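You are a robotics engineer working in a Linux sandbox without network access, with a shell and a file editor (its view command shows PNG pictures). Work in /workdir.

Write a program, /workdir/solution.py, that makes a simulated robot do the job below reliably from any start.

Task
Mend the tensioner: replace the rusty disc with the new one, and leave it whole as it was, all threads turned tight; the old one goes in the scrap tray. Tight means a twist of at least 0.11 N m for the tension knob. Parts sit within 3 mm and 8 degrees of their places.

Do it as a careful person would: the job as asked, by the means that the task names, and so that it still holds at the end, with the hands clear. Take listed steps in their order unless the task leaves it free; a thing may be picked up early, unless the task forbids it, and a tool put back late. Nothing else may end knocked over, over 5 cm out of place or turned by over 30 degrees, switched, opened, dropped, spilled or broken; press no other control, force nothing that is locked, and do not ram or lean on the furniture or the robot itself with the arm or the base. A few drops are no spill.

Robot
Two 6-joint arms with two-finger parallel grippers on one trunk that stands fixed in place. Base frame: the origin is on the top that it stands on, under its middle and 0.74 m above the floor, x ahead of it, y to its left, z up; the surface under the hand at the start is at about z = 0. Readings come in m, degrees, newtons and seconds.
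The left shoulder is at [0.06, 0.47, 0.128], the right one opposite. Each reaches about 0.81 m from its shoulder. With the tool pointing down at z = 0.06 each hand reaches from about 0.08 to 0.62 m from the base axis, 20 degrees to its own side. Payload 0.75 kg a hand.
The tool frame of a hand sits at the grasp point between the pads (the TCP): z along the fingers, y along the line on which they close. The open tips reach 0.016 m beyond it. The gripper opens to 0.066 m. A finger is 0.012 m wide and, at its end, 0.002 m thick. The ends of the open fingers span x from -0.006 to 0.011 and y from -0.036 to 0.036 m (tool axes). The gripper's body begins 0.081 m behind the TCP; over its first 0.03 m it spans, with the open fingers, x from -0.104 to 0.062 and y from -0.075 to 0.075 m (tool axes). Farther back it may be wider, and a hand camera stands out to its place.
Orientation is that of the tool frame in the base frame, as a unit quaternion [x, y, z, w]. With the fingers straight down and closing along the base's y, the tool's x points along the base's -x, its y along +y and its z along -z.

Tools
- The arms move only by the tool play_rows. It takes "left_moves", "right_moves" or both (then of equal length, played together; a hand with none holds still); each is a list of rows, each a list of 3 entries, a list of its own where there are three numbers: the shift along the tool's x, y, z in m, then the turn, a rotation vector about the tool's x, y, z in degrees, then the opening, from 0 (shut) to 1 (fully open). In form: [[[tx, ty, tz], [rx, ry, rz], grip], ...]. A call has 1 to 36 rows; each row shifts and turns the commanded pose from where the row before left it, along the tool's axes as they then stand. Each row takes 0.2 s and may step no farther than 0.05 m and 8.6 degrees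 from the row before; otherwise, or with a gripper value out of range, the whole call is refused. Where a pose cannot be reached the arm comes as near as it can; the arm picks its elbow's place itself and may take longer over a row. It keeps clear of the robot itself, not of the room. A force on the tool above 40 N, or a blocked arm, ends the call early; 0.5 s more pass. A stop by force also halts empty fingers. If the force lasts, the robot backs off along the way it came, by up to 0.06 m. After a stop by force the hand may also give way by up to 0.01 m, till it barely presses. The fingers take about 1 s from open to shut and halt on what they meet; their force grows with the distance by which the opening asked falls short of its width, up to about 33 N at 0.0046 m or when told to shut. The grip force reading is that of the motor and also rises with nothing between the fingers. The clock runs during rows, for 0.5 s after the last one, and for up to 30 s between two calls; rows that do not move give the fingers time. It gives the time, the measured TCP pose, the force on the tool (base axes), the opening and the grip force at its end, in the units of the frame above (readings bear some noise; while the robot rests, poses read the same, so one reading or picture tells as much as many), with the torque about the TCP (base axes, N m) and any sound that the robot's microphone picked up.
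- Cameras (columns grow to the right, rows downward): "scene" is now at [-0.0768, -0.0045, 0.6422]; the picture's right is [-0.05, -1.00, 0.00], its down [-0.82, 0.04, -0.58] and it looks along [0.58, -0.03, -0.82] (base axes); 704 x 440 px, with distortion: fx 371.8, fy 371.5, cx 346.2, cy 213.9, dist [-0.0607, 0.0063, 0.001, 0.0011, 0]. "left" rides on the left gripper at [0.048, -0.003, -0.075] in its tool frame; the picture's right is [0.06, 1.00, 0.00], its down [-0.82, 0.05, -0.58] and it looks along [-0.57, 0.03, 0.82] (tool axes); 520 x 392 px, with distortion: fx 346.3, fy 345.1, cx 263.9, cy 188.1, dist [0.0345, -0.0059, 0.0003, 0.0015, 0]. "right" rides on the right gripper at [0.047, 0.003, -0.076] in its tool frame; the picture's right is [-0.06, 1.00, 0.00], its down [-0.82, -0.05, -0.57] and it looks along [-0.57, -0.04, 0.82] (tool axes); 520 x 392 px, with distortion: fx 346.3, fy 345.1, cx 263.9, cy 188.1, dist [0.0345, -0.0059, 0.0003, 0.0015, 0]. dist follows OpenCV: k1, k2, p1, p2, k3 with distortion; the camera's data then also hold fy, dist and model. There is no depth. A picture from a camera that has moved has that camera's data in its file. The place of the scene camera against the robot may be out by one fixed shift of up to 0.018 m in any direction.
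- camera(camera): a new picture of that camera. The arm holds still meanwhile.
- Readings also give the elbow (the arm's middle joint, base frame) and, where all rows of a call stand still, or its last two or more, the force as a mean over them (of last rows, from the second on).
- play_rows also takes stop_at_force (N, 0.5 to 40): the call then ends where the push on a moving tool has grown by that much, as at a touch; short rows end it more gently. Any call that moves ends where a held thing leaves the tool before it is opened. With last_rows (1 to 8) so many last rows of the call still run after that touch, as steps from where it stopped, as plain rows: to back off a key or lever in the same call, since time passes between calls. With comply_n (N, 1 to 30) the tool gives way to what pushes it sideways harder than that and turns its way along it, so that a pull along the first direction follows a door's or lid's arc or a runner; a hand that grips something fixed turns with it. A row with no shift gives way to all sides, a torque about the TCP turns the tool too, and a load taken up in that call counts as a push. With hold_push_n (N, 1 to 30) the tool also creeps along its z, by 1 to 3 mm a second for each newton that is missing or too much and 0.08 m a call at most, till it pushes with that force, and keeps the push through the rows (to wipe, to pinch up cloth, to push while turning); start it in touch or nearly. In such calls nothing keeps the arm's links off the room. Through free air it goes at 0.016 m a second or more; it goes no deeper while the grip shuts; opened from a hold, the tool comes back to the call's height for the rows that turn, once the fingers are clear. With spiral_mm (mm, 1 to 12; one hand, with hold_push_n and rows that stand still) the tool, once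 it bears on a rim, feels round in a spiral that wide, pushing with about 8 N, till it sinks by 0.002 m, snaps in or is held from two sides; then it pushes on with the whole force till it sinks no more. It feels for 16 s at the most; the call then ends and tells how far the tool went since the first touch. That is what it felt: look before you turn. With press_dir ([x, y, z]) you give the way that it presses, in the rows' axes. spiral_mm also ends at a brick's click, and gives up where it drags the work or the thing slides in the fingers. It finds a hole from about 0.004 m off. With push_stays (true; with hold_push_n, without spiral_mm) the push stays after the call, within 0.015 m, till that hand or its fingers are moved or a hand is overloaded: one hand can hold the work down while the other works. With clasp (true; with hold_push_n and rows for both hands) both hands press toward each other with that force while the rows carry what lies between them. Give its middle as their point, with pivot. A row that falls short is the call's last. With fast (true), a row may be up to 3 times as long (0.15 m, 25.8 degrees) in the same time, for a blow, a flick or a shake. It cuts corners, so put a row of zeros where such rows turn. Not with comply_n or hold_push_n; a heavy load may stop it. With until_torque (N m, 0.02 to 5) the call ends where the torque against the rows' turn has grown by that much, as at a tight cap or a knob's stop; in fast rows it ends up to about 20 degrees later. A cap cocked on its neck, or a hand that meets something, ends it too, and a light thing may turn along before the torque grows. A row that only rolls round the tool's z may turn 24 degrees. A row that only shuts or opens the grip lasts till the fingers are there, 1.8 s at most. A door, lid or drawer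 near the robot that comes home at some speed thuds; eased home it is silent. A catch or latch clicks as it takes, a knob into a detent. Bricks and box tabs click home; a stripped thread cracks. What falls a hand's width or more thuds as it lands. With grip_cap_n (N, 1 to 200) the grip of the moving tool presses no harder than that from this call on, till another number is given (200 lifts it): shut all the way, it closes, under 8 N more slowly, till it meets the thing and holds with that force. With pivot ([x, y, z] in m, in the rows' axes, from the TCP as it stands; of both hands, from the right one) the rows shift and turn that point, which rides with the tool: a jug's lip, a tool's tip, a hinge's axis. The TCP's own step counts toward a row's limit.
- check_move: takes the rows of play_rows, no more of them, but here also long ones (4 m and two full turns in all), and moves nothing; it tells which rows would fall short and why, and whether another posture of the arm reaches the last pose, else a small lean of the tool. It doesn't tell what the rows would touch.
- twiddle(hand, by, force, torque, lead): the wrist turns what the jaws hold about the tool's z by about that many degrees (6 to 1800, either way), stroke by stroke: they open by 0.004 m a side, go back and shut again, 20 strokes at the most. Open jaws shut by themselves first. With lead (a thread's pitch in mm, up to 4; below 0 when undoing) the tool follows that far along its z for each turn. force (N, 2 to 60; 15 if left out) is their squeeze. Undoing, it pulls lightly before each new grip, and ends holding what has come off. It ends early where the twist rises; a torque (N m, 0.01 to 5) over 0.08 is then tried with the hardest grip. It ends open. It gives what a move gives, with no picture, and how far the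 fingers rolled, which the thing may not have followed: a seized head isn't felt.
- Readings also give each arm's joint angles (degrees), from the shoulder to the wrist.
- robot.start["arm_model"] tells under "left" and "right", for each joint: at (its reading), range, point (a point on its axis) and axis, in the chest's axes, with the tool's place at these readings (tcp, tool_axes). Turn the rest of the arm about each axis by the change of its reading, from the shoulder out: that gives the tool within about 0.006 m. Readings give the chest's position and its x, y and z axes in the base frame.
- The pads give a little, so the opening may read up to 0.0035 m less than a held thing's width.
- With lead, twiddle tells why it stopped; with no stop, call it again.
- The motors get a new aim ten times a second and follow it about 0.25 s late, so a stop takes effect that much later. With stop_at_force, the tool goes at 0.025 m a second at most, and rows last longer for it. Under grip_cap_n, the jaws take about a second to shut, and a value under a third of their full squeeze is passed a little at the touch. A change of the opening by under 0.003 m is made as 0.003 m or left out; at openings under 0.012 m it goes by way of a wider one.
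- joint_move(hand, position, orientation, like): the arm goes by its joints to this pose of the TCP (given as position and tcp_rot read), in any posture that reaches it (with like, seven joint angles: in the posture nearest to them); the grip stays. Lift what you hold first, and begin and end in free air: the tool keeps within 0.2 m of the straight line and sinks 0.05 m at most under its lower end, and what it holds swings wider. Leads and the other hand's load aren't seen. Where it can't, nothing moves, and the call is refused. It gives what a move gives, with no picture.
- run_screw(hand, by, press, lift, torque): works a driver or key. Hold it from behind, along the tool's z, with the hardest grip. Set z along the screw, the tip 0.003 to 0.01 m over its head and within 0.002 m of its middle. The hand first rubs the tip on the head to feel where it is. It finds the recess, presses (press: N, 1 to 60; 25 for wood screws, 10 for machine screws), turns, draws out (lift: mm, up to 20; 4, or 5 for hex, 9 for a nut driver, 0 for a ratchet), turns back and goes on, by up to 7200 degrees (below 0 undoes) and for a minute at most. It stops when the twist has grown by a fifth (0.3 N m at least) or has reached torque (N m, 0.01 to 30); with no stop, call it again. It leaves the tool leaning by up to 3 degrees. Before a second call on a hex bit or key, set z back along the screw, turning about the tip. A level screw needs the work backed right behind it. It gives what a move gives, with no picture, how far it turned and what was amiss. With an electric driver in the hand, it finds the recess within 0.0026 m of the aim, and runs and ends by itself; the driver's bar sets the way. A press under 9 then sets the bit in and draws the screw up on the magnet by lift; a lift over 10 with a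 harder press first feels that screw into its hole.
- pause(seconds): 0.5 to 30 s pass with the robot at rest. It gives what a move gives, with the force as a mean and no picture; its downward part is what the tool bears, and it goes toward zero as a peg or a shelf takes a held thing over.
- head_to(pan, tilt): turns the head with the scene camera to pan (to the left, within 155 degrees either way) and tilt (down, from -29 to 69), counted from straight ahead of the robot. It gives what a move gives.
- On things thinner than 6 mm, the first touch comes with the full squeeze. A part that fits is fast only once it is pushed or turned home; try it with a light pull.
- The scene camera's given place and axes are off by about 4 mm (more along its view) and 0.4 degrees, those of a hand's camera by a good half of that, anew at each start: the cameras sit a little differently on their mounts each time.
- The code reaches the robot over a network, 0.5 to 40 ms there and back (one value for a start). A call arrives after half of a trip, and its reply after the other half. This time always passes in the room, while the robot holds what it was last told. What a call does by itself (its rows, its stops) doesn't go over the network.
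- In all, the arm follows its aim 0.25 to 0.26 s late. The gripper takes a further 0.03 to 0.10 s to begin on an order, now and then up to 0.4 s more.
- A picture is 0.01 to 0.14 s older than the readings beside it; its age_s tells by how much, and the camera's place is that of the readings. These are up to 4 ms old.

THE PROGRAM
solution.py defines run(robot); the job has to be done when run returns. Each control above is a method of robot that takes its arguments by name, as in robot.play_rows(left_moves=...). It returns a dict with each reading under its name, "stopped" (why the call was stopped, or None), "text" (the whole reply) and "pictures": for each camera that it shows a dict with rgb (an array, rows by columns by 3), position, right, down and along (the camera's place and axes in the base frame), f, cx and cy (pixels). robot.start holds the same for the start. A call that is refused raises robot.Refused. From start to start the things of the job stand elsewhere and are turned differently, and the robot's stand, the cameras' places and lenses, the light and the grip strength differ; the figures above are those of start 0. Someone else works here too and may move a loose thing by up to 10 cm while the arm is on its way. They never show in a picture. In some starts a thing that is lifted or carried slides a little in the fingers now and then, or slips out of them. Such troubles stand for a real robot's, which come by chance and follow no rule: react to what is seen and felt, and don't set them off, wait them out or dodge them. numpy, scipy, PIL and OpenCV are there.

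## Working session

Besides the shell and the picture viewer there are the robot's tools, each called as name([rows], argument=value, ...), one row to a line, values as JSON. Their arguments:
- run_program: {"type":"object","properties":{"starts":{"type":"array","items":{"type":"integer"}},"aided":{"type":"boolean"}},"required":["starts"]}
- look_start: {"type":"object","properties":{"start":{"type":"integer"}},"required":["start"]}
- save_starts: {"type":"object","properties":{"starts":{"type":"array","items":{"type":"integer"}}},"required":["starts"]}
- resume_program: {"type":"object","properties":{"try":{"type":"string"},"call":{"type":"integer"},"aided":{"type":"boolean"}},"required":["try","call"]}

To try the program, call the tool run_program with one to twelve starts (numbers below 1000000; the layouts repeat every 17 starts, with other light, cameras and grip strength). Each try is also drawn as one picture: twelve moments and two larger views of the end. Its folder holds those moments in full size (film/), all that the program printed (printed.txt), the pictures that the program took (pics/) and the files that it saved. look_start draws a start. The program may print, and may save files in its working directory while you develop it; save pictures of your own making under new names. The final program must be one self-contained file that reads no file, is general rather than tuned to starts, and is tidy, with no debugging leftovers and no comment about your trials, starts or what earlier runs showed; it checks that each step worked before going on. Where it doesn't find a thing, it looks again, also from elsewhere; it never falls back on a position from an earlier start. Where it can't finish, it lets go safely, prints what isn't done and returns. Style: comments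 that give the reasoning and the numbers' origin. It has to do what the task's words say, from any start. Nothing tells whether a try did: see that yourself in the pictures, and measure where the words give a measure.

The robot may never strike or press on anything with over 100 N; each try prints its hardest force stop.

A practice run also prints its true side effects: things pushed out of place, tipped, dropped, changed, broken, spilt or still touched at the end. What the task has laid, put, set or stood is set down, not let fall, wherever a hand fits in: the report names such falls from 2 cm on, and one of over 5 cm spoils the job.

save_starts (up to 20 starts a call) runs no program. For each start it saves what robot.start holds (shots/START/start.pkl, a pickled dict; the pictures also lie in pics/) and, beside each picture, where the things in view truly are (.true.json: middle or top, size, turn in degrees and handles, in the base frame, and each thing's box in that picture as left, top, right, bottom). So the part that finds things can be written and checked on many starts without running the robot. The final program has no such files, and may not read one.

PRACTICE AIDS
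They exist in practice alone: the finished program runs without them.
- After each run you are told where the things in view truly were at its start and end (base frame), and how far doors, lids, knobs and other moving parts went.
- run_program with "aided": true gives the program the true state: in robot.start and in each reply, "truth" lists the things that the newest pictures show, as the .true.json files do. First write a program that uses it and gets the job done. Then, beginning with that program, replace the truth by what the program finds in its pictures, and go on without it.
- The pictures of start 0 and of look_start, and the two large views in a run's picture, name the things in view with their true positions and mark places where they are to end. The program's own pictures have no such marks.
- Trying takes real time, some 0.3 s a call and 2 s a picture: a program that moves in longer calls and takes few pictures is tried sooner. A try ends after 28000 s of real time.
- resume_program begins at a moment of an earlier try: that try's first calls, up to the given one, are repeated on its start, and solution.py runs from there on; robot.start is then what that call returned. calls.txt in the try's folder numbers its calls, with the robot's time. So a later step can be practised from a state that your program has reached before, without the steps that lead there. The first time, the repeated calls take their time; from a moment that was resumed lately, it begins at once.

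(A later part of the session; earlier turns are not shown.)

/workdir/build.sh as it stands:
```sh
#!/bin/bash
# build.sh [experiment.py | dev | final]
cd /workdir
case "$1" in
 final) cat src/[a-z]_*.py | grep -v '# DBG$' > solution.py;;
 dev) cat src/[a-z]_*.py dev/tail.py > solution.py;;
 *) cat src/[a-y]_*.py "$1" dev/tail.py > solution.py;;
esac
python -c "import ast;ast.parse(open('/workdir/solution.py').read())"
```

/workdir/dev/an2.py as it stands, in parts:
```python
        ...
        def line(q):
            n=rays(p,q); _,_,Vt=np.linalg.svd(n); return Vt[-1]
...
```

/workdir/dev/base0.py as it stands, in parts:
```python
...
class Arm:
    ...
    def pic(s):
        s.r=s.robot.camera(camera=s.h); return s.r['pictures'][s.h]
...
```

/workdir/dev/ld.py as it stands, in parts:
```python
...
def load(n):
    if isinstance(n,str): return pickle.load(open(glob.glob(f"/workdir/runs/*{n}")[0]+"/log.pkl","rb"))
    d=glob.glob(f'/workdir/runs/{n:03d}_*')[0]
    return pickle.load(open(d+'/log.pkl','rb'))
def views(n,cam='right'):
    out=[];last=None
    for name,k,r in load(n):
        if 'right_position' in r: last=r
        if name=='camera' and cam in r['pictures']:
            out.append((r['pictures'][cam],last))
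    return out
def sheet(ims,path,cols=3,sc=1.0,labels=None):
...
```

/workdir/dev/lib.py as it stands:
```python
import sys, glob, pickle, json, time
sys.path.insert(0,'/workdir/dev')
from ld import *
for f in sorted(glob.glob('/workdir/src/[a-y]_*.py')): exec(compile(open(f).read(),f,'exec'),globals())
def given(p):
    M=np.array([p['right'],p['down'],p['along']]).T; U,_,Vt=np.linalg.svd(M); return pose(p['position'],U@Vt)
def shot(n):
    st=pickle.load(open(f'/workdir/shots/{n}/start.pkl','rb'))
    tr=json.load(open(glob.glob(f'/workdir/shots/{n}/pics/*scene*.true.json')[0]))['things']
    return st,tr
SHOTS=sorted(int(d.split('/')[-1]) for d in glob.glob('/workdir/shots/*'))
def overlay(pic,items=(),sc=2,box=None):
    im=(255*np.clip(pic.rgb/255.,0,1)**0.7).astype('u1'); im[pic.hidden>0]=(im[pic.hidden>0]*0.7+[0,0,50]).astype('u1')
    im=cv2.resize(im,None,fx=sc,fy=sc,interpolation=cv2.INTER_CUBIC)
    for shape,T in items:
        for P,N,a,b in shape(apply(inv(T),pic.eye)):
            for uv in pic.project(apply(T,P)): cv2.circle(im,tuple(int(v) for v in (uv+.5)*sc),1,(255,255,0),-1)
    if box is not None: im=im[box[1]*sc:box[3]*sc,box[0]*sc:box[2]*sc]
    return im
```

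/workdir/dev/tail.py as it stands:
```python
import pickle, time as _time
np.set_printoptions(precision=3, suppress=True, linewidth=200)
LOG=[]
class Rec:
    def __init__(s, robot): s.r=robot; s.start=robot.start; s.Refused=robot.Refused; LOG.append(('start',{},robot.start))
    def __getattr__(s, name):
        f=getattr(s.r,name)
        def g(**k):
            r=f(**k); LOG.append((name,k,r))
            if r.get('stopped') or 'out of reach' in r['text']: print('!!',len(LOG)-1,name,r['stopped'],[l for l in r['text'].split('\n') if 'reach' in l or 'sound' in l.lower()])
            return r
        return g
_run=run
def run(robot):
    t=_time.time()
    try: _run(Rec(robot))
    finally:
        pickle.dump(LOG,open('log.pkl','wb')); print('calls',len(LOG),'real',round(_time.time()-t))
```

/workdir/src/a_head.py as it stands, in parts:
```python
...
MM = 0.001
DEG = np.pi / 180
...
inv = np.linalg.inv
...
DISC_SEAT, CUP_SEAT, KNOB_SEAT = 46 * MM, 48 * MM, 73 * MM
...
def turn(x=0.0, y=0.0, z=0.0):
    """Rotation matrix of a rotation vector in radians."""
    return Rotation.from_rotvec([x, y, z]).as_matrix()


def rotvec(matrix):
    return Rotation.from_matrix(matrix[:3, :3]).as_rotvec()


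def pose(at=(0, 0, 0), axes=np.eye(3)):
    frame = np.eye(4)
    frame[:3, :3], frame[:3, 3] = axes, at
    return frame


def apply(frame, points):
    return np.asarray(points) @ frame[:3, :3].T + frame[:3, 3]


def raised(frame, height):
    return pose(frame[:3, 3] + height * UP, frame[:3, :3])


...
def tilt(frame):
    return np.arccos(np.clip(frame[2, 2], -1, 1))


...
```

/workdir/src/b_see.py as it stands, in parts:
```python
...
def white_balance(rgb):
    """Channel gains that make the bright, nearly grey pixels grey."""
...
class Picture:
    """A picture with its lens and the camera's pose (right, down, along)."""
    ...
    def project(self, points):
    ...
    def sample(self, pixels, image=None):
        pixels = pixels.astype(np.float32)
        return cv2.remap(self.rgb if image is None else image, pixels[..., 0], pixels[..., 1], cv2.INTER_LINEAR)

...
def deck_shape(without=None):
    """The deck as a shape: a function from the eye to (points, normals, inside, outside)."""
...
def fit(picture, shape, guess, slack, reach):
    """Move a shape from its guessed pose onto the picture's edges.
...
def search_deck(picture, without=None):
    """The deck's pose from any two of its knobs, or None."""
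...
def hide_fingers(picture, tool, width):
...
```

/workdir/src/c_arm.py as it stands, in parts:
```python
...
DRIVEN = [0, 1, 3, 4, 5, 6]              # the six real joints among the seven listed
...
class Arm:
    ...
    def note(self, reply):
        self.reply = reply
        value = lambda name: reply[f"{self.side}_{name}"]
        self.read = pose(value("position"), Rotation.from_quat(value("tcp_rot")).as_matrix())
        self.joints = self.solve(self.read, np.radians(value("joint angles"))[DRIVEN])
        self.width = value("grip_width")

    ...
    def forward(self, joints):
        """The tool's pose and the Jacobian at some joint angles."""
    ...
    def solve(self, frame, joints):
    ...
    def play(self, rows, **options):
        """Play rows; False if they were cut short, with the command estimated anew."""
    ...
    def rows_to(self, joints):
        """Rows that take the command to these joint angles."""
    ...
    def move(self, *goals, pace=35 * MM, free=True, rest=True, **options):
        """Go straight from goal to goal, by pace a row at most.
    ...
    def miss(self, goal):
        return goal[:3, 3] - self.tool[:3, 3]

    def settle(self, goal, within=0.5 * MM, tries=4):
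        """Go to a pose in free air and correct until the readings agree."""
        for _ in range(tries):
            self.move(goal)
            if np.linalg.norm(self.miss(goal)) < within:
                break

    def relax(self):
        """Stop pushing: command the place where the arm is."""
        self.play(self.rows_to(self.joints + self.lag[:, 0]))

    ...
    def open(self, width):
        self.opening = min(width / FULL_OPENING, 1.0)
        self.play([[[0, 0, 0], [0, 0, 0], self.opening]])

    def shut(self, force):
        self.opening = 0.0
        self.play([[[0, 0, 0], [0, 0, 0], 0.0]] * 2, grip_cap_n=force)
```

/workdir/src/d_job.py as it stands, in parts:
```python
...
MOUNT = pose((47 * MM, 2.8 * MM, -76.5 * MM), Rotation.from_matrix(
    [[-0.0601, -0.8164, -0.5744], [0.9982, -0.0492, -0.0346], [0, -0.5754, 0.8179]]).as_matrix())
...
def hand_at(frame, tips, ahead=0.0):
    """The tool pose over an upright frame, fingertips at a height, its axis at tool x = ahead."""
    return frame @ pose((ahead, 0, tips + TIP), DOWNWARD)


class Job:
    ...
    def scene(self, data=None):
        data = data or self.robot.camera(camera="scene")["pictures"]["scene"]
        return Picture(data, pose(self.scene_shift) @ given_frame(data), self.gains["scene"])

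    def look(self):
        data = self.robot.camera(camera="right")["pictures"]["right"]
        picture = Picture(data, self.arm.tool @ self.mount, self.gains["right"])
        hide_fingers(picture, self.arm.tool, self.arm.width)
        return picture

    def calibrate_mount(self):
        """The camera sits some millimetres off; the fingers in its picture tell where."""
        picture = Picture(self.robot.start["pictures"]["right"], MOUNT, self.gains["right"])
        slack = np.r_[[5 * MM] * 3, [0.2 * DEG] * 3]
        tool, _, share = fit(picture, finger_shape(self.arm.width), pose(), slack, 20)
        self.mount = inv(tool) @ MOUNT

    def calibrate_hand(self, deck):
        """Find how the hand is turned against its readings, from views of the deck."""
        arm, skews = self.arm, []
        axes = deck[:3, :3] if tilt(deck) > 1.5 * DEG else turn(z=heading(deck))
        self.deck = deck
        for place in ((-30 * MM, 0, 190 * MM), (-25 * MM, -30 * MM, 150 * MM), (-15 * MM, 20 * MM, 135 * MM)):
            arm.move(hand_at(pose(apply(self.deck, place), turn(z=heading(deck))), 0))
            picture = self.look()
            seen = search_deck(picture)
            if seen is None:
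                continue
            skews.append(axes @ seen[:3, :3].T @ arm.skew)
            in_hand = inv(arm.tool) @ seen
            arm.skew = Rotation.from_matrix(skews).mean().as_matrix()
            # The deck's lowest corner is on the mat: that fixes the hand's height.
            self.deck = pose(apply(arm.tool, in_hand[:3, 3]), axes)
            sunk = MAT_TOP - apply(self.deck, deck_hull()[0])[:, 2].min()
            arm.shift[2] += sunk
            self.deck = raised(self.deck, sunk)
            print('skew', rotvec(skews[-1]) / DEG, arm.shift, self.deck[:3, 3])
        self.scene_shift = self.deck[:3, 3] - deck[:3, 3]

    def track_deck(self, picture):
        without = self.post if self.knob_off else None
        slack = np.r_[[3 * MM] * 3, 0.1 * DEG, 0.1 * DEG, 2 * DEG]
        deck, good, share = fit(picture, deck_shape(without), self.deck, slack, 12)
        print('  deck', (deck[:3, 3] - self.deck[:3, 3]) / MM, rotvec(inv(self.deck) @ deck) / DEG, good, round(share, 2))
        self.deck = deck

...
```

View /tmp/s.png

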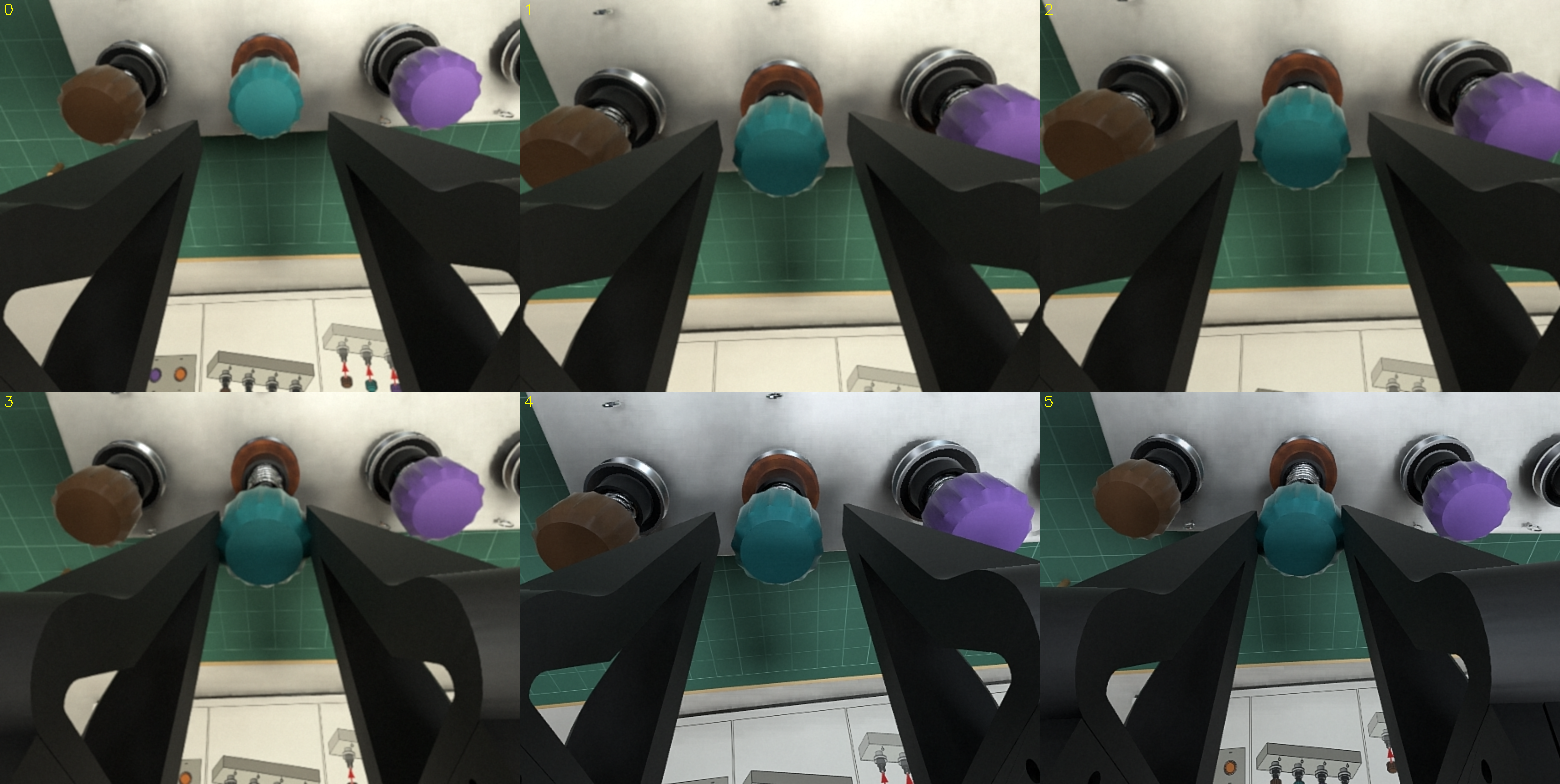

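```bash
cd /workdir
cat > dev/idf.py <<'E'
from lib import *
class Fake:
    def __init__(s,st): s.start=st
def track(run):
    L=load(run); arm=Arm(Fake(L[0][2]),'right'); aim=arm.read.copy(); q=arm.joints.copy(); out=[]; t0=0
    for i,(name,k,r) in enumerate(L[1:],1):
        if 'right_position' not in r: continue
        Q=[]
        for sh,rv,g in k.get('right_moves',[]):
            aim=aim@pose(sh,turn(*np.radians(rv))); q=arm.solve(aim,q); Q.append(q)
        arm.note(r)
        out.append(dict(i=i,t=r['time'],Q=np.array(Q).reshape(-1,6),q=arm.joints.copy(),w=r['right_grip_width'],g=k['right_moves'][-1][2] if 'right_moves' in k else None,p=arm.read[:3,3].copy(),stop=r['stopped'] or 'out of reach' in r['text'],name=name,F=r['right_contact_force'],qr=np.radians(r['right_joint angles'])[DRIVEN]))
    return out,arm
if __name__=='__main__':
    T,arm=track('009_start0'); prev=None
    for c in T[:45]:
        if len(c['Q'])>=2 and prev is not None and c['g']>0:
            print(c['i'],len(c['Q']),round(c['t']-prev['t'],1),'dq',((c['q']-prev['q'])/DEG).round(2)[:5],'edge',((c['Q'][-2]-c['q'])/DEG).round(2)[:5],'rest',((c['Q'][-1]-c['q'])/DEG).round(2)[:5],((c['q']-c['qr'])/DEG).round(2)[:3])
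        prev=c
E
cd dev; python idf.py
```

```text
2 11 2.7 dq [ 11.83  20.21 -10.06  -0.22 -10.51] edge [ 0.12  0.34 -0.22  0.13 -0.62] rest [-0.13 -0.51  0.28  0.17 -0.27] [ 0.01 -0.1   0.3 ]
4 5 1.8 dq [-2.3  -4.47 14.35  1.48 -9.26] edge [-0.28 -1.88  0.51  0.5  -0.3 ] rest [-0.05 -1.09  0.06  0.2   0.09] [ 0.   -0.06  0.05]
6 6 1.9 dq [  2.03  10.74 -15.99   0.36   4.86] edge [ 0.06  0.3  -0.06  0.51  0.  ] rest [-0.15 -0.78  0.32  0.18 -0.36] [ 0.03 -0.03  0.06]
8 6 2.0 dq [ -4.52  -7.65  18.19  -0.1  -10.3 ] edge [-0.43 -1.79  0.26  0.07 -0.42] rest [-0.24 -0.72 -0.07  0.2  -0.21] [0.01 0.03 0.05]
9 4 1.3 dq [-0.23  0.04 -0.08  0.13 -0.14] edge [-0.3   0.34 -0.42  0.32 -0.1 ] rest [-0.09 -0.72 -0.17  0.07 -0.07] [ 0.08  0.06 -0.03]
10 4 1.3 dq [ 0.06 -0.06 -0.48 -0.29  0.34] edge [ 0.1  -0.04 -0.11  0.02 -0.19] rest [-0.1  -0.65  0.21  0.36 -0.41] [0.04 0.01 0.09]
12 5 1.6 dq [ 0.05  0.83  4.45  0.19 -5.74] edge [ 0.18  0.77  0.12  0.54 -0.13] rest [-0.04 -0.3  -0.16  0.29  0.02] [-0.01 -0.06  0.15]
13 4 1.3 dq [ 0.03  0.75 -0.36  0.22  0.32] edge [ 0.21  0.31 -0.13  0.16 -0.05] rest [-0.03 -0.83  0.1   0.07 -0.14] [ 0.02  0.09 -0.02]
15 4 1.3 dq [-0.13 -0.22  0.17 -0.23 -0.24] edge [-0.2  -1.71  0.31  0.04 -0.22] rest [ 0.02 -0.6   0.11  0.3  -0.13] [-0.01 -0.03  0.16]
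16 5 1.5 dq [ 0.01 -0.05  0.08  0.14 -0.12] edge [ 0.02 -0.58  0.07  0.15 -0.09] rest [ 0.02 -0.58  0.08  0.13 -0.1 ] [ 0.   -0.07  0.13]
24 10 2.5 dq [ 0.03 -0.06  0.08 -0.05 -0.12] edge [-0.07 -0.53 -0.08  0.21  0.05] rest [-0.07 -0.54 -0.07  0.22  0.03] [ 0.04 -0.02  0.11]
25 4 1.3 dq [-0.17  0.04  0.31 -0.1  -0.41] edge [-0.14  0.56 -0.   -0.15 -0.04] rest [ 0.08 -0.54 -0.22  0.11  0.05] [-0.03  0.02  0.02]
26 4 1.3 dq [ 0.12  0.22 -0.37 -0.03  0.39] edge [ 0.2   0.38 -0.14 -0.21 -0.21] rest [ 0.   -0.74  0.05  0.07 -0.27] [-0.01  0.05 -0.05]
28 4 1.4 dq [ 0.17 -0.54  0.29 -0.29 -0.35] edge [ 0.09 -1.67  0.36  0.02 -0.07] rest [-0.11 -0.57  0.19  0.32 -0.04] [0.06 0.   0.04]
29 5 1.5 dq [-0.03  0.03 -0.02  0.12  0.07] edge [-0.08 -0.62  0.25  0.19 -0.19] rest [-0.08 -0.63  0.25  0.18 -0.2 ] [0.03 0.03 0.02]
37 10 2.5 dq [ 0.04 -0.15 -0.01  0.13  0.01] edge [-0.07 -0.45  0.06  0.12 -0.06] rest [-0.08 -0.45  0.06  0.14 -0.07] [ 0.05 -0.08  0.11]
38 4 1.3 dq [-0.1   0.38  0.34 -0.06 -0.22] edge [-0.23  0.33  0.44  0.17 -0.29] rest [-0.04 -0.75  0.24  0.27 -0.28] [0.05 0.   0.05]
40 4 1.4 dq [-0.04 -0.12 -0.02  0.39 -0.01] edge [-0.01 -1.89  0.43  0.16 -0.05] rest [ 0.01 -0.82  0.21 -0.12 -0.08] [ 0.01 -0.02  0.04]
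41 5 1.6 dq [ 0.02 -0.02  0.05 -0.24  0.03] edge [-0.01 -0.83  0.21  0.11 -0.19] rest [-0.01 -0.83  0.21  0.09 -0.2 ] [ 0.03  0.06 -0.02]
49 10 2.5 dq [ 0.08  0.03 -0.12 -0.25  0.26] edge [-0.07 -0.62  0.01  0.25 -0.13] rest [-0.07 -0.63  0.02  0.27 -0.14] [ 0.03 -0.02  0.03]
50 4 1.3 dq [-0.08 -0.01  0.08  0.26 -0.45] edge [-0.32  0.44  0.1   0.34 -0.13] rest [-0.13 -0.65  0.07  0.14 -0.08] [-0.05 -0.04  0.01]
51 4 1.4 dq [-0.01  0.06 -0.09  0.03  0.19] edge [-0.36  0.42 -0.06  0.36 -0.21] rest [-0.16 -0.68  0.16  0.14 -0.25] [-0.06  0.02 -0.08]
53 4 1.3 dq [-0.12 -0.09  0.01  0.23 -0.04] edge [-0.27 -1.86  0.47  0.15 -0.2 ] rest [-0.07 -0.75  0.25 -0.07 -0.18] [ 0.01  0.03 -0.07]
```

```bash
cd /workdir/dev; cat > /tmp/t3.py <<'E'
import sys; sys.path.insert(0,'/workdir/dev')
from idf import *
for run in ('009_start0','009_start1'):
    L=load(run); arm=Arm(Fake(L[0][2]),'right'); D=[];C=[]
    for name,k,r in L:
        if 'right_position' in r:
            arm.note(r); F=arm.forward(np.radians(r['right_joint angles'])[DRIVEN])[0]
            D.append(np.r_[(arm.read[:3,3]-F[:3,3])/MM,rotvec(arm.read@inv(F))/DEG])
        if name=='camera':
            G=given(r['pictures']['right'])@inv(MOUNT)
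            C.append(np.r_[(G[:3,3]-arm.read[:3,3])/MM,rotvec(G@inv(arm.read))/DEG,rotvec(G@inv(F))/DEG])
    D=np.array(D);C=np.array(C); print('read-FK',D.mean(0),D.std(0)); print('cam-read, cam-FK',C.mean(0),C.std(0))
for name,k,r in L[14:32]:
    if 'right_position' in r: print(r['right_position'],r['right_tcp_rot'],r['right_joint angles'],r['right_elbow'])
print({k:v for k,v in L[3][2]['pictures']['right'].items() if k!='rgb'}); print(L[4][2]['text'])
E
python /tmp/t3.py
```

```text
read-FK [-0.0607 -0.0296 -0.1126 -0.0075 -0.0082  0.0004] [0.2174 0.2129 0.3078 0.0669 0.0539 0.0599]
cam-read, cam-FK [ 0.305  -0.8011  0.1621  0.0244  0.0717 -0.0465 -0.0024  0.0714 -0.0468] [0.1284 0.1598 0.1323 0.0329 0.0481 0.0525 0.0555 0.045  0.0411]
read-FK [-0.1185 -0.086   0.1093 -0.002   0.0008 -0.0133] [0.2597 0.2334 0.2853 0.0664 0.0598 0.0598]
cam-read, cam-FK [ 0.7742 -0.4416  0.2283 -0.0085 -0.0413  0.006   0.0067 -0.0518 -0.0062] [0.1232 0.1455 0.1545 0.0397 0.0559 0.0435 0.0562 0.037  0.0913]
[0.266, -0.1212, 0.1043] [0.02, 1.0, 0.003, -0.009] [58.9, 12.8, 0.0, 97.4, 1.2, 70.1, 60.7] [0.1241, -0.3641, 0.407]
[0.2666, -0.1218, 0.1041] [0.799, 0.602, -0.006, -0.006] [58.9, 12.8, 0.0, 97.4, 1.0, 70.1, 164.5] [0.1241, -0.3641, 0.407]
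[0.2652, -0.1212, 0.1042] [0.801, 0.599, -0.006, -0.009] [59.0, 12.7, 0.0, 97.5, 1.3, 70.1, 164.8] [0.1239, -0.3642, 0.4078]
[0.2649, -0.1216, 0.1058] [0.8, 0.6, -0.009, -0.007] [58.9, 12.7, 0.0, 97.1, 1.2, 70.7, 164.8] [0.1239, -0.3642, 0.4078]
[0.265, -0.1215, 0.1065] [-0.023, 1.0, 0.001, -0.011] [58.9, 12.7, 0.0, 97.1, 1.2, 70.9, 55.9] [0.1239, -0.3642, 0.4078]
[0.265, -0.1217, 0.1071] [0.831, -0.556, -0.008, 0.006] [59.0, 12.7, 0.0, 97.0, 1.0, 71.0, -53.8] [0.1239, -0.3642, 0.4078]
[0.2651, -0.1217, 0.1076] [0.932, 0.362, -0.01, -0.005] [58.9, 12.6, 0.0, 97.0, 1.2, 71.0, -164.0] [0.1239, -0.3642, 0.4078]
[0.2649, -0.1217, 0.1079] [0.931, 0.366, -0.011, -0.004] [58.9, 12.6, 0.0, 96.9, 1.2, 71.1, -164.4] [0.1239, -0.3642, 0.4078]
[0.2649, -0.1218, 0.1081] [0.931, 0.365, -0.011, -0.004] [59.0, 12.6, 0.0, 96.9, 1.2, 71.2, -164.3] [0.1239, -0.3642, 0.4078]
[0.2648, -0.1225, 0.1084] [0.931, 0.365, -0.012, -0.003] [58.9, 12.6, 0.0, 96.9, 1.2, 71.4, -164.3] [0.1239, -0.3642, 0.4078]
[0.2651, -0.1225, 0.1088] [0.018, 1.0, -0.001, -0.011] [58.9, 12.6, 0.0, 96.8, 1.1, 71.5, 60.6] [0.1239, -0.3642, 0.4078]
[0.265, -0.1217, 0.1048] [0.023, 1.0, 0.001, -0.011] [58.9, 12.7, 0.0, 97.4, 1.3, 70.4, 61.0] [0.1239, -0.3642, 0.4078]
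[0.2663, -0.1225, 0.1041] [0.019, 1.0, 0.002, -0.008] [58.9, 12.6, 0.0, 97.6, 1.0, 70.0, 60.6] [0.1239, -0.3642, 0.4078]
[0.2654, -0.1216, 0.1052] [0.02, 1.0, 0.004, -0.01] [58.9, 12.6, 0.0, 97.5, 1.3, 70.2, 60.7] [0.1239, -0.3642, 0.4078]
[0.2658, -0.1219, 0.1053] [0.798, 0.602, -0.005, -0.007] [58.9, 12.6, 0.0, 97.5, 1.1, 70.2, 164.4] [0.1239, -0.3642, 0.4078]
[0.2651, -0.1215, 0.1054] [0.802, 0.598, -0.006, -0.009] [59.0, 12.5, 0.0, 97.5, 1.2, 70.2, 165.1] [0.1239, -0.3642, 0.4078]
[0.265, -0.122, 0.1067] [0.801, 0.598, -0.008, -0.007] [59.0, 12.5, 0.0, 97.2, 1.2, 70.7, 165.1] [0.1239, -0.3642, 0.4078]Traceback (most recent call last):
  File "/tmp/t3.py", line 15, in <module>
    print({k:v for k,v in L[3][2]['pictures']['right'].items() if k!='rgb'}); print(L[4][2]['text'])
                          ~~~~~~~~~~~~~~~~~~~^^^^^^^^^
KeyError: 'right'
```

```bash
cd /workdir; python - <<'E'
import re
s=open('dev/tail.py').read()
s=s.replace("LOG=[]","LOG=[]\n_F=open('dbg.txt','w')\ndef dbg(*a): print(len(LOG)-1,*a,file=_F,flush=True)").replace("print('!!',len(LOG)-1,","dbg('!!',")
open('dev/tail.py','w').write(s)
s=open('src/d_job.py').read()
s=s.replace("print('skew'","dbg('skew'").replace("print('  deck'","dbg('  deck'")
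open('src/d_job.py','w').write(s)
E
echo "def dbg(*a): print(*a)" >> dev/lib.py
cat > dev/x2.py <<'E'
def run(robot):
    job=Job(robot); arm=job.arm
    deck=search_deck(job.scene(robot.start['pictures']['scene']))
    left=Arm(robot,'left')
    if left.read[1,3]<0.35: left.move(pose((0.35,0.42,0.3),left.read[:3,:3]),pace=48*MM)
    job.calibrate_mount(); job.calibrate_hand(deck); job.post=2
    def show(tag,goal):
        dbg(tag,arm.reply['time'],'miss',arm.miss(goal)/MM,'w',arm.width,'F',arm.reply['right_contact_force'],'T',arm.reply['right_ft_torque'])
    arm.opening=38/66
    arm.move(hand_at(job.axis,KNOB_SEAT+40*MM)); job.track_deck(job.look())
    if tilt(job.deck)>7*DEG:
        goal=hand_at(job.axis,KNOB_SEAT+5*MM); arm.settle(goal,1*MM,2); arm.shut(20); show('shut',goal)
        for k in range(1,5):
            g=pose(job.deck[:3,1]*0.01*k)@goal; arm.move(g,free=False,pace=5*MM); show('drag',g); job.look()
        arm.relax(); arm.open(44*MM); show('open',g); arm.move(raised(arm.tool,60*MM)); job.look(); job.scene()
        N=np.array(robot.start['truth'][1]['centre'])
        for yaw in (0,45,90):
            arm.move(hand_at(pose(N,turn(z=yaw*DEG)),100*MM)); job.look()
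        return
    rng=np.random.default_rng(1); q0=arm.joints+arm.lag[:,0]; h=np.array([0.22,1.05,0.35,0.2,0.25,0.25])*DEG
    for k in range(90):
        u=rng.uniform(-1.6,1.6,6)*h*np.array([1.3,1,1.5,1.5,1.5,1.5])
        if k%10==9: u=u*0
        for rep in range(1+(k%5==0)):
            rows=arm.rows_to(q0+u); arm.play(rows*1+[[[0,0,0],[0,0,0],arm.opening]]*(k%3==0))
        if k%3==0: job.look()
E
./build.sh dev/x2.py
```

```text
(no output)
```

run_program(starts=[0,2,7], aided=true)

```text
start 0: the program ran to its end; ended at 97 s after 147 calls; force stops 0; side effects: none; picture: runs/010_start0/film.png
truly, at the start (base frame, m): tensioner deck middle [0.315, -0.04, 0.051], turned -90.0 degrees; disc middle [0.315, 0.05, 0.053], turned -90.0 degrees; disc middle [0.315, 0.05, 0.057], turned -90.0 degrees; spring cup middle [0.315, 0.05, 0.062], turned -90.0 degrees; disc middle [0.315, -0.01, 0.053], turned -90.0 degrees; disc middle [0.315, -0.01, 0.057], turned -90.0 degrees; spring cup middle [0.315, -0.01, 0.062], turned -90.0 degrees; tension spring middle [0.315, -0.01, 0.071], turned -90.0 degrees; disc middle [0.315, -0.07, 0.053], turned -90.0 degrees; new disc middle [0.256, -0.211, 0.021], turned 89.0 degrees; spring cup middle [0.315, -0.07, 0.062], turned -90.0 degrees; tension spring middle [0.315, -0.07, 0.071], turned -90.0 degrees; disc middle [0.315, -0.13, 0.053], turned -90.0 degrees; disc middle [0.315, -0.13, 0.057], turned -90.0 degrees; spring cup middle [0.315, -0.13, 0.062], turned -90.0 degrees; tension spring middle [0.315, -0.13, 0.071], turned -90.0 degrees
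truly, at the end (base frame, m): tensioner deck middle [0.315, -0.04, 0.051], turned -90.0 degrees; disc middle [0.315, 0.05, 0.053], turned -90.0 degrees; disc middle [0.315, 0.05, 0.057], turned -90.0 degrees; spring cup middle [0.315, 0.05, 0.062], turned -90.0 degrees; disc middle [0.315, -0.01, 0.053], turned -90.0 degrees; disc middle [0.315, -0.01, 0.057], turned -90.0 degrees; spring cup middle [0.315, -0.01, 0.062], turned -90.0 degrees; tension spring middle [0.315, -0.01, 0.071], turned -90.0 degrees; disc middle [0.315, -0.07, 0.053], turned -90.0 degrees; new disc middle [0.256, -0.211, 0.021], turned 89.0 degrees; spring cup middle [0.315, -0.07, 0.062], turned -90.0 degrees; tension spring middle [0.315, -0.07, 0.071], turned -90.0 degrees; disc middle [0.315, -0.13, 0.053], turned -90.0 degrees; disc middle [0.315, -0.13, 0.057], turned -90.0 degrees; spring cup middle [0.315, -0.13, 0.062], turned -90.0 degrees; tension spring middle [0.315, -0.13, 0.071], turned -90.0 degrees
calls 148 real 224

start 2: the program ran to its end; ended at 95 s after 146 calls; force stops 0; side effects: none; picture: runs/010_start2/film.png
truly, at the start (base frame, m): tensioner deck middle [0.265, -0.09, 0.051], turned -90.0 degrees; disc middle [0.265, 0.0, 0.053], turned -90.0 degrees; disc middle [0.265, 0.0, 0.057], turned -90.0 degrees; spring cup middle [0.265, 0.0, 0.062], turned -90.0 degrees; tension spring middle [0.265, 0.0, 0.071], turned -90.0 degrees; disc middle [0.265, -0.06, 0.053], turned -90.0 degrees; disc middle [0.265, -0.06, 0.057], turned -90.0 degrees; spring cup middle [0.265, -0.06, 0.062], turned -90.0 degrees; tension spring middle [0.265, -0.06, 0.071], turned -90.0 degrees; disc middle [0.265, -0.12, 0.053], turned -90.0 degrees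; new disc middle [0.217, -0.256, 0.021], turned 89.0 degrees; spring cup middle [0.265, -0.12, 0.062], turned -90.0 degrees; disc middle [0.265, -0.18, 0.053], turned -90.0 degrees; disc middle [0.265, -0.18, 0.057], turned -90.0 degrees; spring cup middle [0.265, -0.18, 0.062], turned -90.0 degrees; tension knob middle [0.265, 0.0, 0.09], turned -90.0 degrees
truly, at the end (base frame, m): tensioner deck middle [0.265, -0.09, 0.051], turned -90.0 degrees; disc middle [0.265, 0.0, 0.053], turned -90.0 degrees; disc middle [0.265, 0.0, 0.057], turned -90.0 degrees; spring cup middle [0.265, 0.0, 0.062], turned -90.0 degrees; disc middle [0.265, -0.06, 0.053], turned -90.0 degrees; disc middle [0.265, -0.06, 0.057], turned -90.0 degrees; spring cup middle [0.265, -0.06, 0.062], turned -90.0 degrees; tension spring middle [0.265, -0.06, 0.071], turned -90.0 degrees; disc middle [0.265, -0.12, 0.053], turned -90.0 degrees; new disc middle [0.217, -0.256, 0.021], turned 89.0 degrees; spring cup middle [0.265, -0.12, 0.062], turned -90.0 degrees; disc middle [0.265, -0.18, 0.053], turned -90.0 degrees; disc middle [0.265, -0.18, 0.057], turned -90.0 degrees; spring cup middle [0.265, -0.18, 0.062], turned -90.0 degrees; tension spring middle [0.265, -0.18, 0.071], turned -90.0 degrees; tension knob middle [0.265, 0.0, 0.09], turned -90.0 degrees
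calls 147 real 220

start 7: the program ran to its end; ended at 37 s after 31 calls; force stops 0; side effects: none; picture: runs/010_start7/film.png
truly, at the start (base frame, m): tensioner deck middle [0.274, -0.092, 0.055], turned -86.0 degrees; disc middle [0.269, -0.002, 0.058], turned -86.0 degrees; disc middle [0.269, -0.002, 0.062], turned -86.0 degrees; spring cup middle [0.27, -0.002, 0.067], turned -86.0 degrees; disc middle [0.273, -0.062, 0.058], turned -86.0 degrees; disc middle [0.273, -0.062, 0.062], turned -86.0 degrees; spring cup middle [0.274, -0.062, 0.067], turned -86.0 degrees; tension spring middle [0.275, -0.062, 0.075], turned -86.0 degrees; disc middle [0.277, -0.122, 0.058], turned -86.0 degrees; new disc middle [0.235, -0.222, 0.023], turned 87.0 degrees; spring cup middle [0.278, -0.122, 0.067], turned -86.0 degrees; tension spring middle [0.279, -0.121, 0.075], turned -86.0 degrees; disc middle [0.28, -0.182, 0.058], turned -86.0 degrees; disc middle [0.281, -0.182, 0.062], turned -86.0 degrees; spring cup middle [0.282, -0.182, 0.067], turned -86.0 degrees; tension knob middle [0.274, -0.002, 0.095], turned -86.0 degrees
truly, at the end (base frame, m): tensioner deck middle [0.282, -0.065, 0.051], turned -79.0 degrees; disc middle [0.265, 0.024, 0.053], turned -79.0 degrees; disc middle [0.265, 0.024, 0.057], turned -79.0 degrees; spring cup middle [0.265, 0.024, 0.062], turned -79.0 degrees; tension spring middle [0.265, 0.024, 0.071], turned -79.0 degrees; disc middle [0.276, -0.035, 0.053], turned -79.0 degrees; disc middle [0.276, -0.035, 0.057], turned -79.0 degrees; spring cup middle [0.276, -0.035, 0.062], turned -79.0 degrees; tension spring middle [0.276, -0.035, 0.071], turned -79.0 degrees; disc middle [0.287, -0.094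, 0.053], turned -80.0 degrees; new disc middle [0.234, -0.222, 0.021], turned 84.0 degrees; spring cup middle [0.287, -0.094, 0.062], turned -80.0 degrees; tension spring middle [0.287, -0.094, 0.071], turned -80.0 degrees; disc middle [0.298, -0.153, 0.053], turned -79.0 degrees; disc middle [0.298, -0.153, 0.057], turned -79.0 degrees; spring cup middle [0.298, -0.153, 0.062], turned -79.0 degrees
calls 32 real 155
```

```bash
cd /workdir/dev; cut -c1-120 ../runs/010_start7/dbg.txt; cat > /tmp/t4.py <<'E'
import sys; sys.path.insert(0,'/workdir/dev')
from idf import *
import matplotlib; matplotlib.use('Agg'); import matplotlib.pyplot as plt
fig,ax=plt.subplots(2,5,figsize=(16,7))
for r,run in enumerate(('010_start0','010_start2')):
    T,arm=track(run); T=[c for c in T if len(c['Q'])][4:]
    for j in range(5):
        x=np.array([(b['Q'][-1][j]-a['q'][j],b['q'][j]-a['q'][j],len(b['Q'])) for a,b in zip(T,T[1:])])
        ax[r,j].scatter(x[:,0]/DEG,x[:,1]/DEG,c=x[:,2],s=10,cmap='cool'); ax[r,j].grid()
plt.tight_layout(); plt.savefig('/tmp/s.png',dpi=90)
E
python /tmp/t4.py
```

```text
3 skew [-0.144  2.706 -0.421] [0.    0.    0.001] [ 0.268 -0.087  0.015]
5 skew [ 0.047  2.656 -0.838] [0.    0.    0.001] [ 0.268 -0.088  0.015]
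7 skew [-0.199  2.848 -0.676] [0.    0.    0.001] [ 0.267 -0.087  0.015]
9   deck [ 0.398 -1.93  -0.916] [-0.102  0.054  0.445] 114 0.6
12 shut 17.0 miss [-0.348 -0.549  1.01 ] w 0.0263 F [-0.5, 0.8, 0.5] T [0.16, -0.06, 0.03]
13 drag 18.7 miss [-2.902  8.729  1.597] w 0.0263 F [-2.6, -9.7, -0.9] T [-0.21, 0.08, 0.12]
15 drag 21.1 miss [-3.555  8.308  5.384] w 0.0263 F [-0.3, -8.7, -1.2] T [-0.11, -0.06, 0.04]
17 drag 23.4 miss [-6.809 10.387  5.472] w 0.0262 F [1.1, -11.3, -0.4] T [-0.04, 0.16, 0.01]
19 drag 25.9 miss [-9.263 11.265  5.659] w 0.0262 F [2.0, -10.3, 0.7] T [0.02, 0.04, 0.01]
22 open 27.6 miss [-9.563 10.465  5.659] w 0.0442 F [1.5, 1.6, 0.6] T [-0.06, 0.04, -0.01]Traceback (most recent call last):
  File "/tmp/t4.py", line 3, in <module>
    import matplotlib; matplotlib.use('Agg'); import matplotlib.pyplot as plt
    ^^^^^^^^^^^^^^^^^
ModuleNotFoundError: No module named 'matplotlib'
```

```bash
cd /workdir/dev; cat >> lib.py <<'E'
def plot(x,y,c=None,size=(300,300),title=''):
    im=np.full((size[1],size[0],3),255,'u1'); x=np.asarray(x,float);y=np.asarray(y,float)
    lo=np.array([x.min(),y.min()]);hi=np.array([x.max(),y.max()])+1e-9
    f=lambda a,b:(int(10+(a-lo[0])/(hi[0]-lo[0])*(size[0]-20)),int(size[1]-10-(b-lo[1])/(hi[1]-lo[1])*(size[1]-40)))
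    cv2.line(im,f(lo[0],0),f(hi[0],0),(200,200,200));cv2.line(im,f(0,lo[1]),f(0,hi[1]),(200,200,200))
    for i,(a,b) in enumerate(zip(x,y)): cv2.circle(im,f(a,b),2,[(0,0,255),(255,0,0),(0,150,0),(0,0,0)][int(c[i])%4 if c is not None else 0],-1)
    cv2.putText(im,f'{title} x {lo[0]:.2f}..{hi[0]:.2f} y {lo[1]:.2f}..{hi[1]:.2f}',(20,14),0,0.4,(0,0,0),1); return im
E
cat > /tmp/t4.py <<'E'
import sys; sys.path.insert(0,'/workdir/dev')
from idf import *
ims=[]
for r,run in enumerate(('010_start0','010_start2')):
    T,arm=track(run); T=[c for c in T if len(c['Q'])][4:]
    for j in range(5):
        x=np.array([(b['Q'][-1][j]-a['q'][j],b['q'][j]-a['q'][j],len(b['Q'])) for a,b in zip(T,T[1:])])
        ims.append(plot(x[:,0]/DEG,x[:,1]/DEG,x[:,2]))
sheet(ims,'/tmp/s.png',5,1)
E
python /tmp/t4.py
```

```text
(no output)
```

View /tmp/s.png

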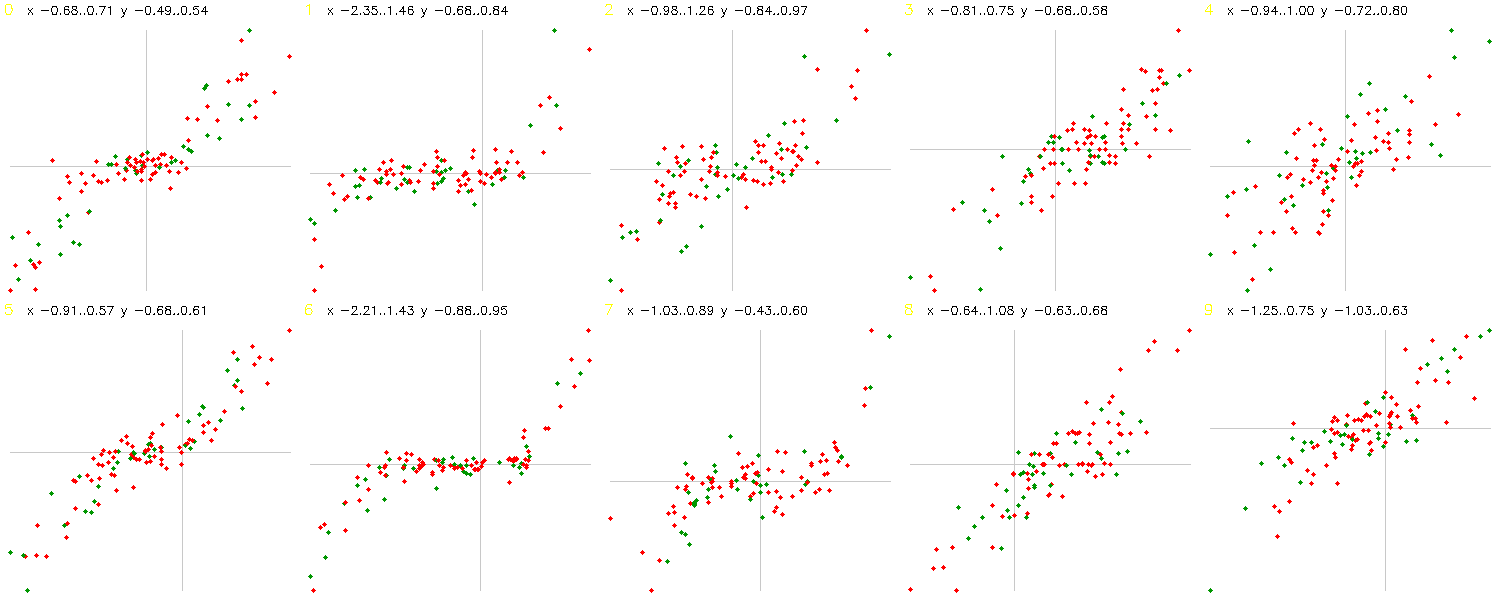

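```bash
cd /workdir/dev; cat > /tmp/t5.py <<'E'
import sys; sys.path.insert(0,'/workdir/dev')
from idf import *
from scipy.optimize import least_squares
for run in ('010_start0','010_start2'):
    T,arm=track(run); T=[c for c in T if len(c['Q'])][4:]
    U=np.array([c['Q'][-1] for c in T])/DEG; Q=np.array([c['q'] for c in T])/DEG; R=[]
    for j in range(6):
        def sim(p):
            q=p[2]; o=[]
            for u in U[:,j]:
                q=q+p[3]*(u-p[0]-q); q=np.clip(q,u-p[0]-p[1],u-p[0]+p[1]); o.append(q)
            return np.array(o)-Q[:,j]
        s=least_squares(sim,[np.mean(U[:,j]-Q[:,j]),[.2,1,.4,.2,.25,.25][j],Q[0,j],0.01]); R.append(s.fun); print(j,s.x[[0,1,3]],s.fun.std().round(3),'ac',np.corrcoef(s.fun[1:],s.fun[:-1])[0,1].round(2))
    R=np.array(R); print(np.corrcoef(R).round(1))
    dU=np.diff(U,axis=0,prepend=U[:1]); print('vs dU');print(np.corrcoef(R,dU.T)[:6,6:].round(1))
    L=load(run); st=L[0][2]; g=white_balance(st['pictures']['right']['rgb']); V=views(run)[3:]; D=None; O=[]
    for p,r in V:
        arm.note(r); pic=Picture(p,arm.read@MOUNT,g); hide_fingers(pic,arm.read,arm.width)
        if D is None: D=search_deck(pic)
        F,_,_=fit(pic,deck_shape(),D,np.r_[[3*MM]*3,[1e-6]*3],6)
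        G=given(p)@inv(MOUNT); pic.frame=given(p); F2,_,_=fit(pic,deck_shape(),D,np.r_[[3*MM]*3,[1e-6]*3],6)
        O.append(np.r_[arm.read[:3,3],F[:3,3],F2[:3,3]]/MM)
    O=np.array(O); print('sd read, sd deck, sd deck(given)',O.std(0)); print(np.corrcoef(O.T)[:3,3:6].round(1))
E
python /tmp/t5.py
```

```text
0 [-0.0259  0.182   0.326 ] 0.097 ac 0.58
1 [-0.615   1.1624  0.0774] 0.145 ac 0.69
2 [0.01   0.3248 0.0833] 0.194 ac 0.47
3 [0.1335 0.1589 0.2269] 0.116 ac 0.35
4 [-0.0751  0.2394  0.3506] 0.2 ac 0.47
5 [-0.0678  0.463   0.5667] 0.142 ac 0.24
[[ 1.   0.   0.1 -0.6 -0.1  0.5]
 [ 0.   1.  -0.5 -0.2  0.4 -0.1]
 [ 0.1 -0.5  1.   0.  -0.7  0.1]
 [-0.6 -0.2  0.   1.   0.  -0.4]
 [-0.1  0.4 -0.7  0.   1.  -0.2]
 [ 0.5 -0.1  0.1 -0.4 -0.2  1. ]]
vs dU
[[ 0.  -0.1 -0.1 -0.1 -0.   0. ]
 [ 0.2  0.1  0.1 -0.   0.1 -0. ]
 [-0.2 -0.2 -0.   0.1 -0.   0.1]
 [-0.   0.   0.   0.1  0.1 -0. ]
 [ 0.1  0.2 -0.  -0.1 -0.   0. ]
 [-0.2 -0.1 -0.1 -0.1 -0.1  0.1]]
sd read, sd deck, sd deck(given) [1.8057 1.3765 2.4896 0.1374 0.1551 0.1509 0.1303 0.1351 0.1325]
[[ 0.3  0.2  0.1]
 [ 0.   0.4 -0.3]
 [-0.4  0.4 -0.1]]
0 [-0.1833  0.1343  0.3632] 0.09 ac 0.49
1 [-0.3862  0.9781  0.076 ] 0.103 ac 0.51
2 [-0.0412  0.3961  0.0662] 0.099 ac 0.49
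3 [0.2641 0.1765 0.5006] 0.13 ac 0.42
4 [-0.166   0.1919  0.128 ] 0.144 ac 0.44
5 [-0.2489  0.2121  0.4957] 0.145 ac 0.37
[[ 1.   0.  -0.1 -0.6 -0.2  0.5]
 [ 0.   1.  -0.5  0.1  0.5  0.1]
 [-0.1 -0.5  1.   0.1 -0.4 -0.2]
 [-0.6  0.1  0.1  1.   0.1 -0.3]
 [-0.2  0.5 -0.4  0.1  1.  -0. ]
 [ 0.5  0.1 -0.2 -0.3 -0.   1. ]]
vs dU
[[ 0.   0.1 -0.  -0.2  0.   0.1]
 [ 0.1  0.2 -0.  -0.1  0.  -0.1]
 [ 0.1 -0.   0.2  0.1  0.1  0.1]
 [ 0.1 -0.1  0.2  0.   0.  -0. ]
 [-0.   0.   0.1 -0.1  0.   0.1]
 [-0.2  0.1 -0.2 -0.  -0.   0. ]]
sd read, sd deck, sd deck(given) [1.6075 1.3307 2.6171 0.193  0.1855 0.1661 0.188  0.1272 0.1696]
[[-0.1  0.2 -0.5]
 [-0.6  0.   0.5]
 [ 0.  -0.4 -0.1]]
```

```bash
cd /workdir
cat > /tmp/t6.py <<'E'
import sys; sys.path.insert(0,'/workdir/dev')
from lib import *
ims=[]
for n in range(17):
    st,tr=shot(n); p=st['pictures']['scene']; pic=Picture(p,given(p),white_balance(p['rgb']))
    D=search_deck(pic); pic.frame=pose(np.array(tr[0]['centre'])-apply(D,[0,0,0.042]))@pic.frame
    xs=np.arange(0.52,0.1,-0.002); ys=np.arange(0.33,-0.43,-0.002)
    X=np.stack([*np.meshgrid(xs,ys,indexing='ij'),np.full((len(xs),len(ys)),0.009)],-1)
    im=np.clip(pic.sample(pic.project(X))*1.2,0,255).astype('u1')
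    for x in (0.2,0.3,0.4,0.45): im[int((0.52-x)/0.002),::6]=(255,255,0)
    for y in (0.2,0,-0.2): im[::6,int((0.33-y)/0.002)]=(255,255,0)
    ims.append(im)
sheet(ims,'/tmp/s.png',4,1)
E
python /tmp/t6.py
```

```text
(no output)
```

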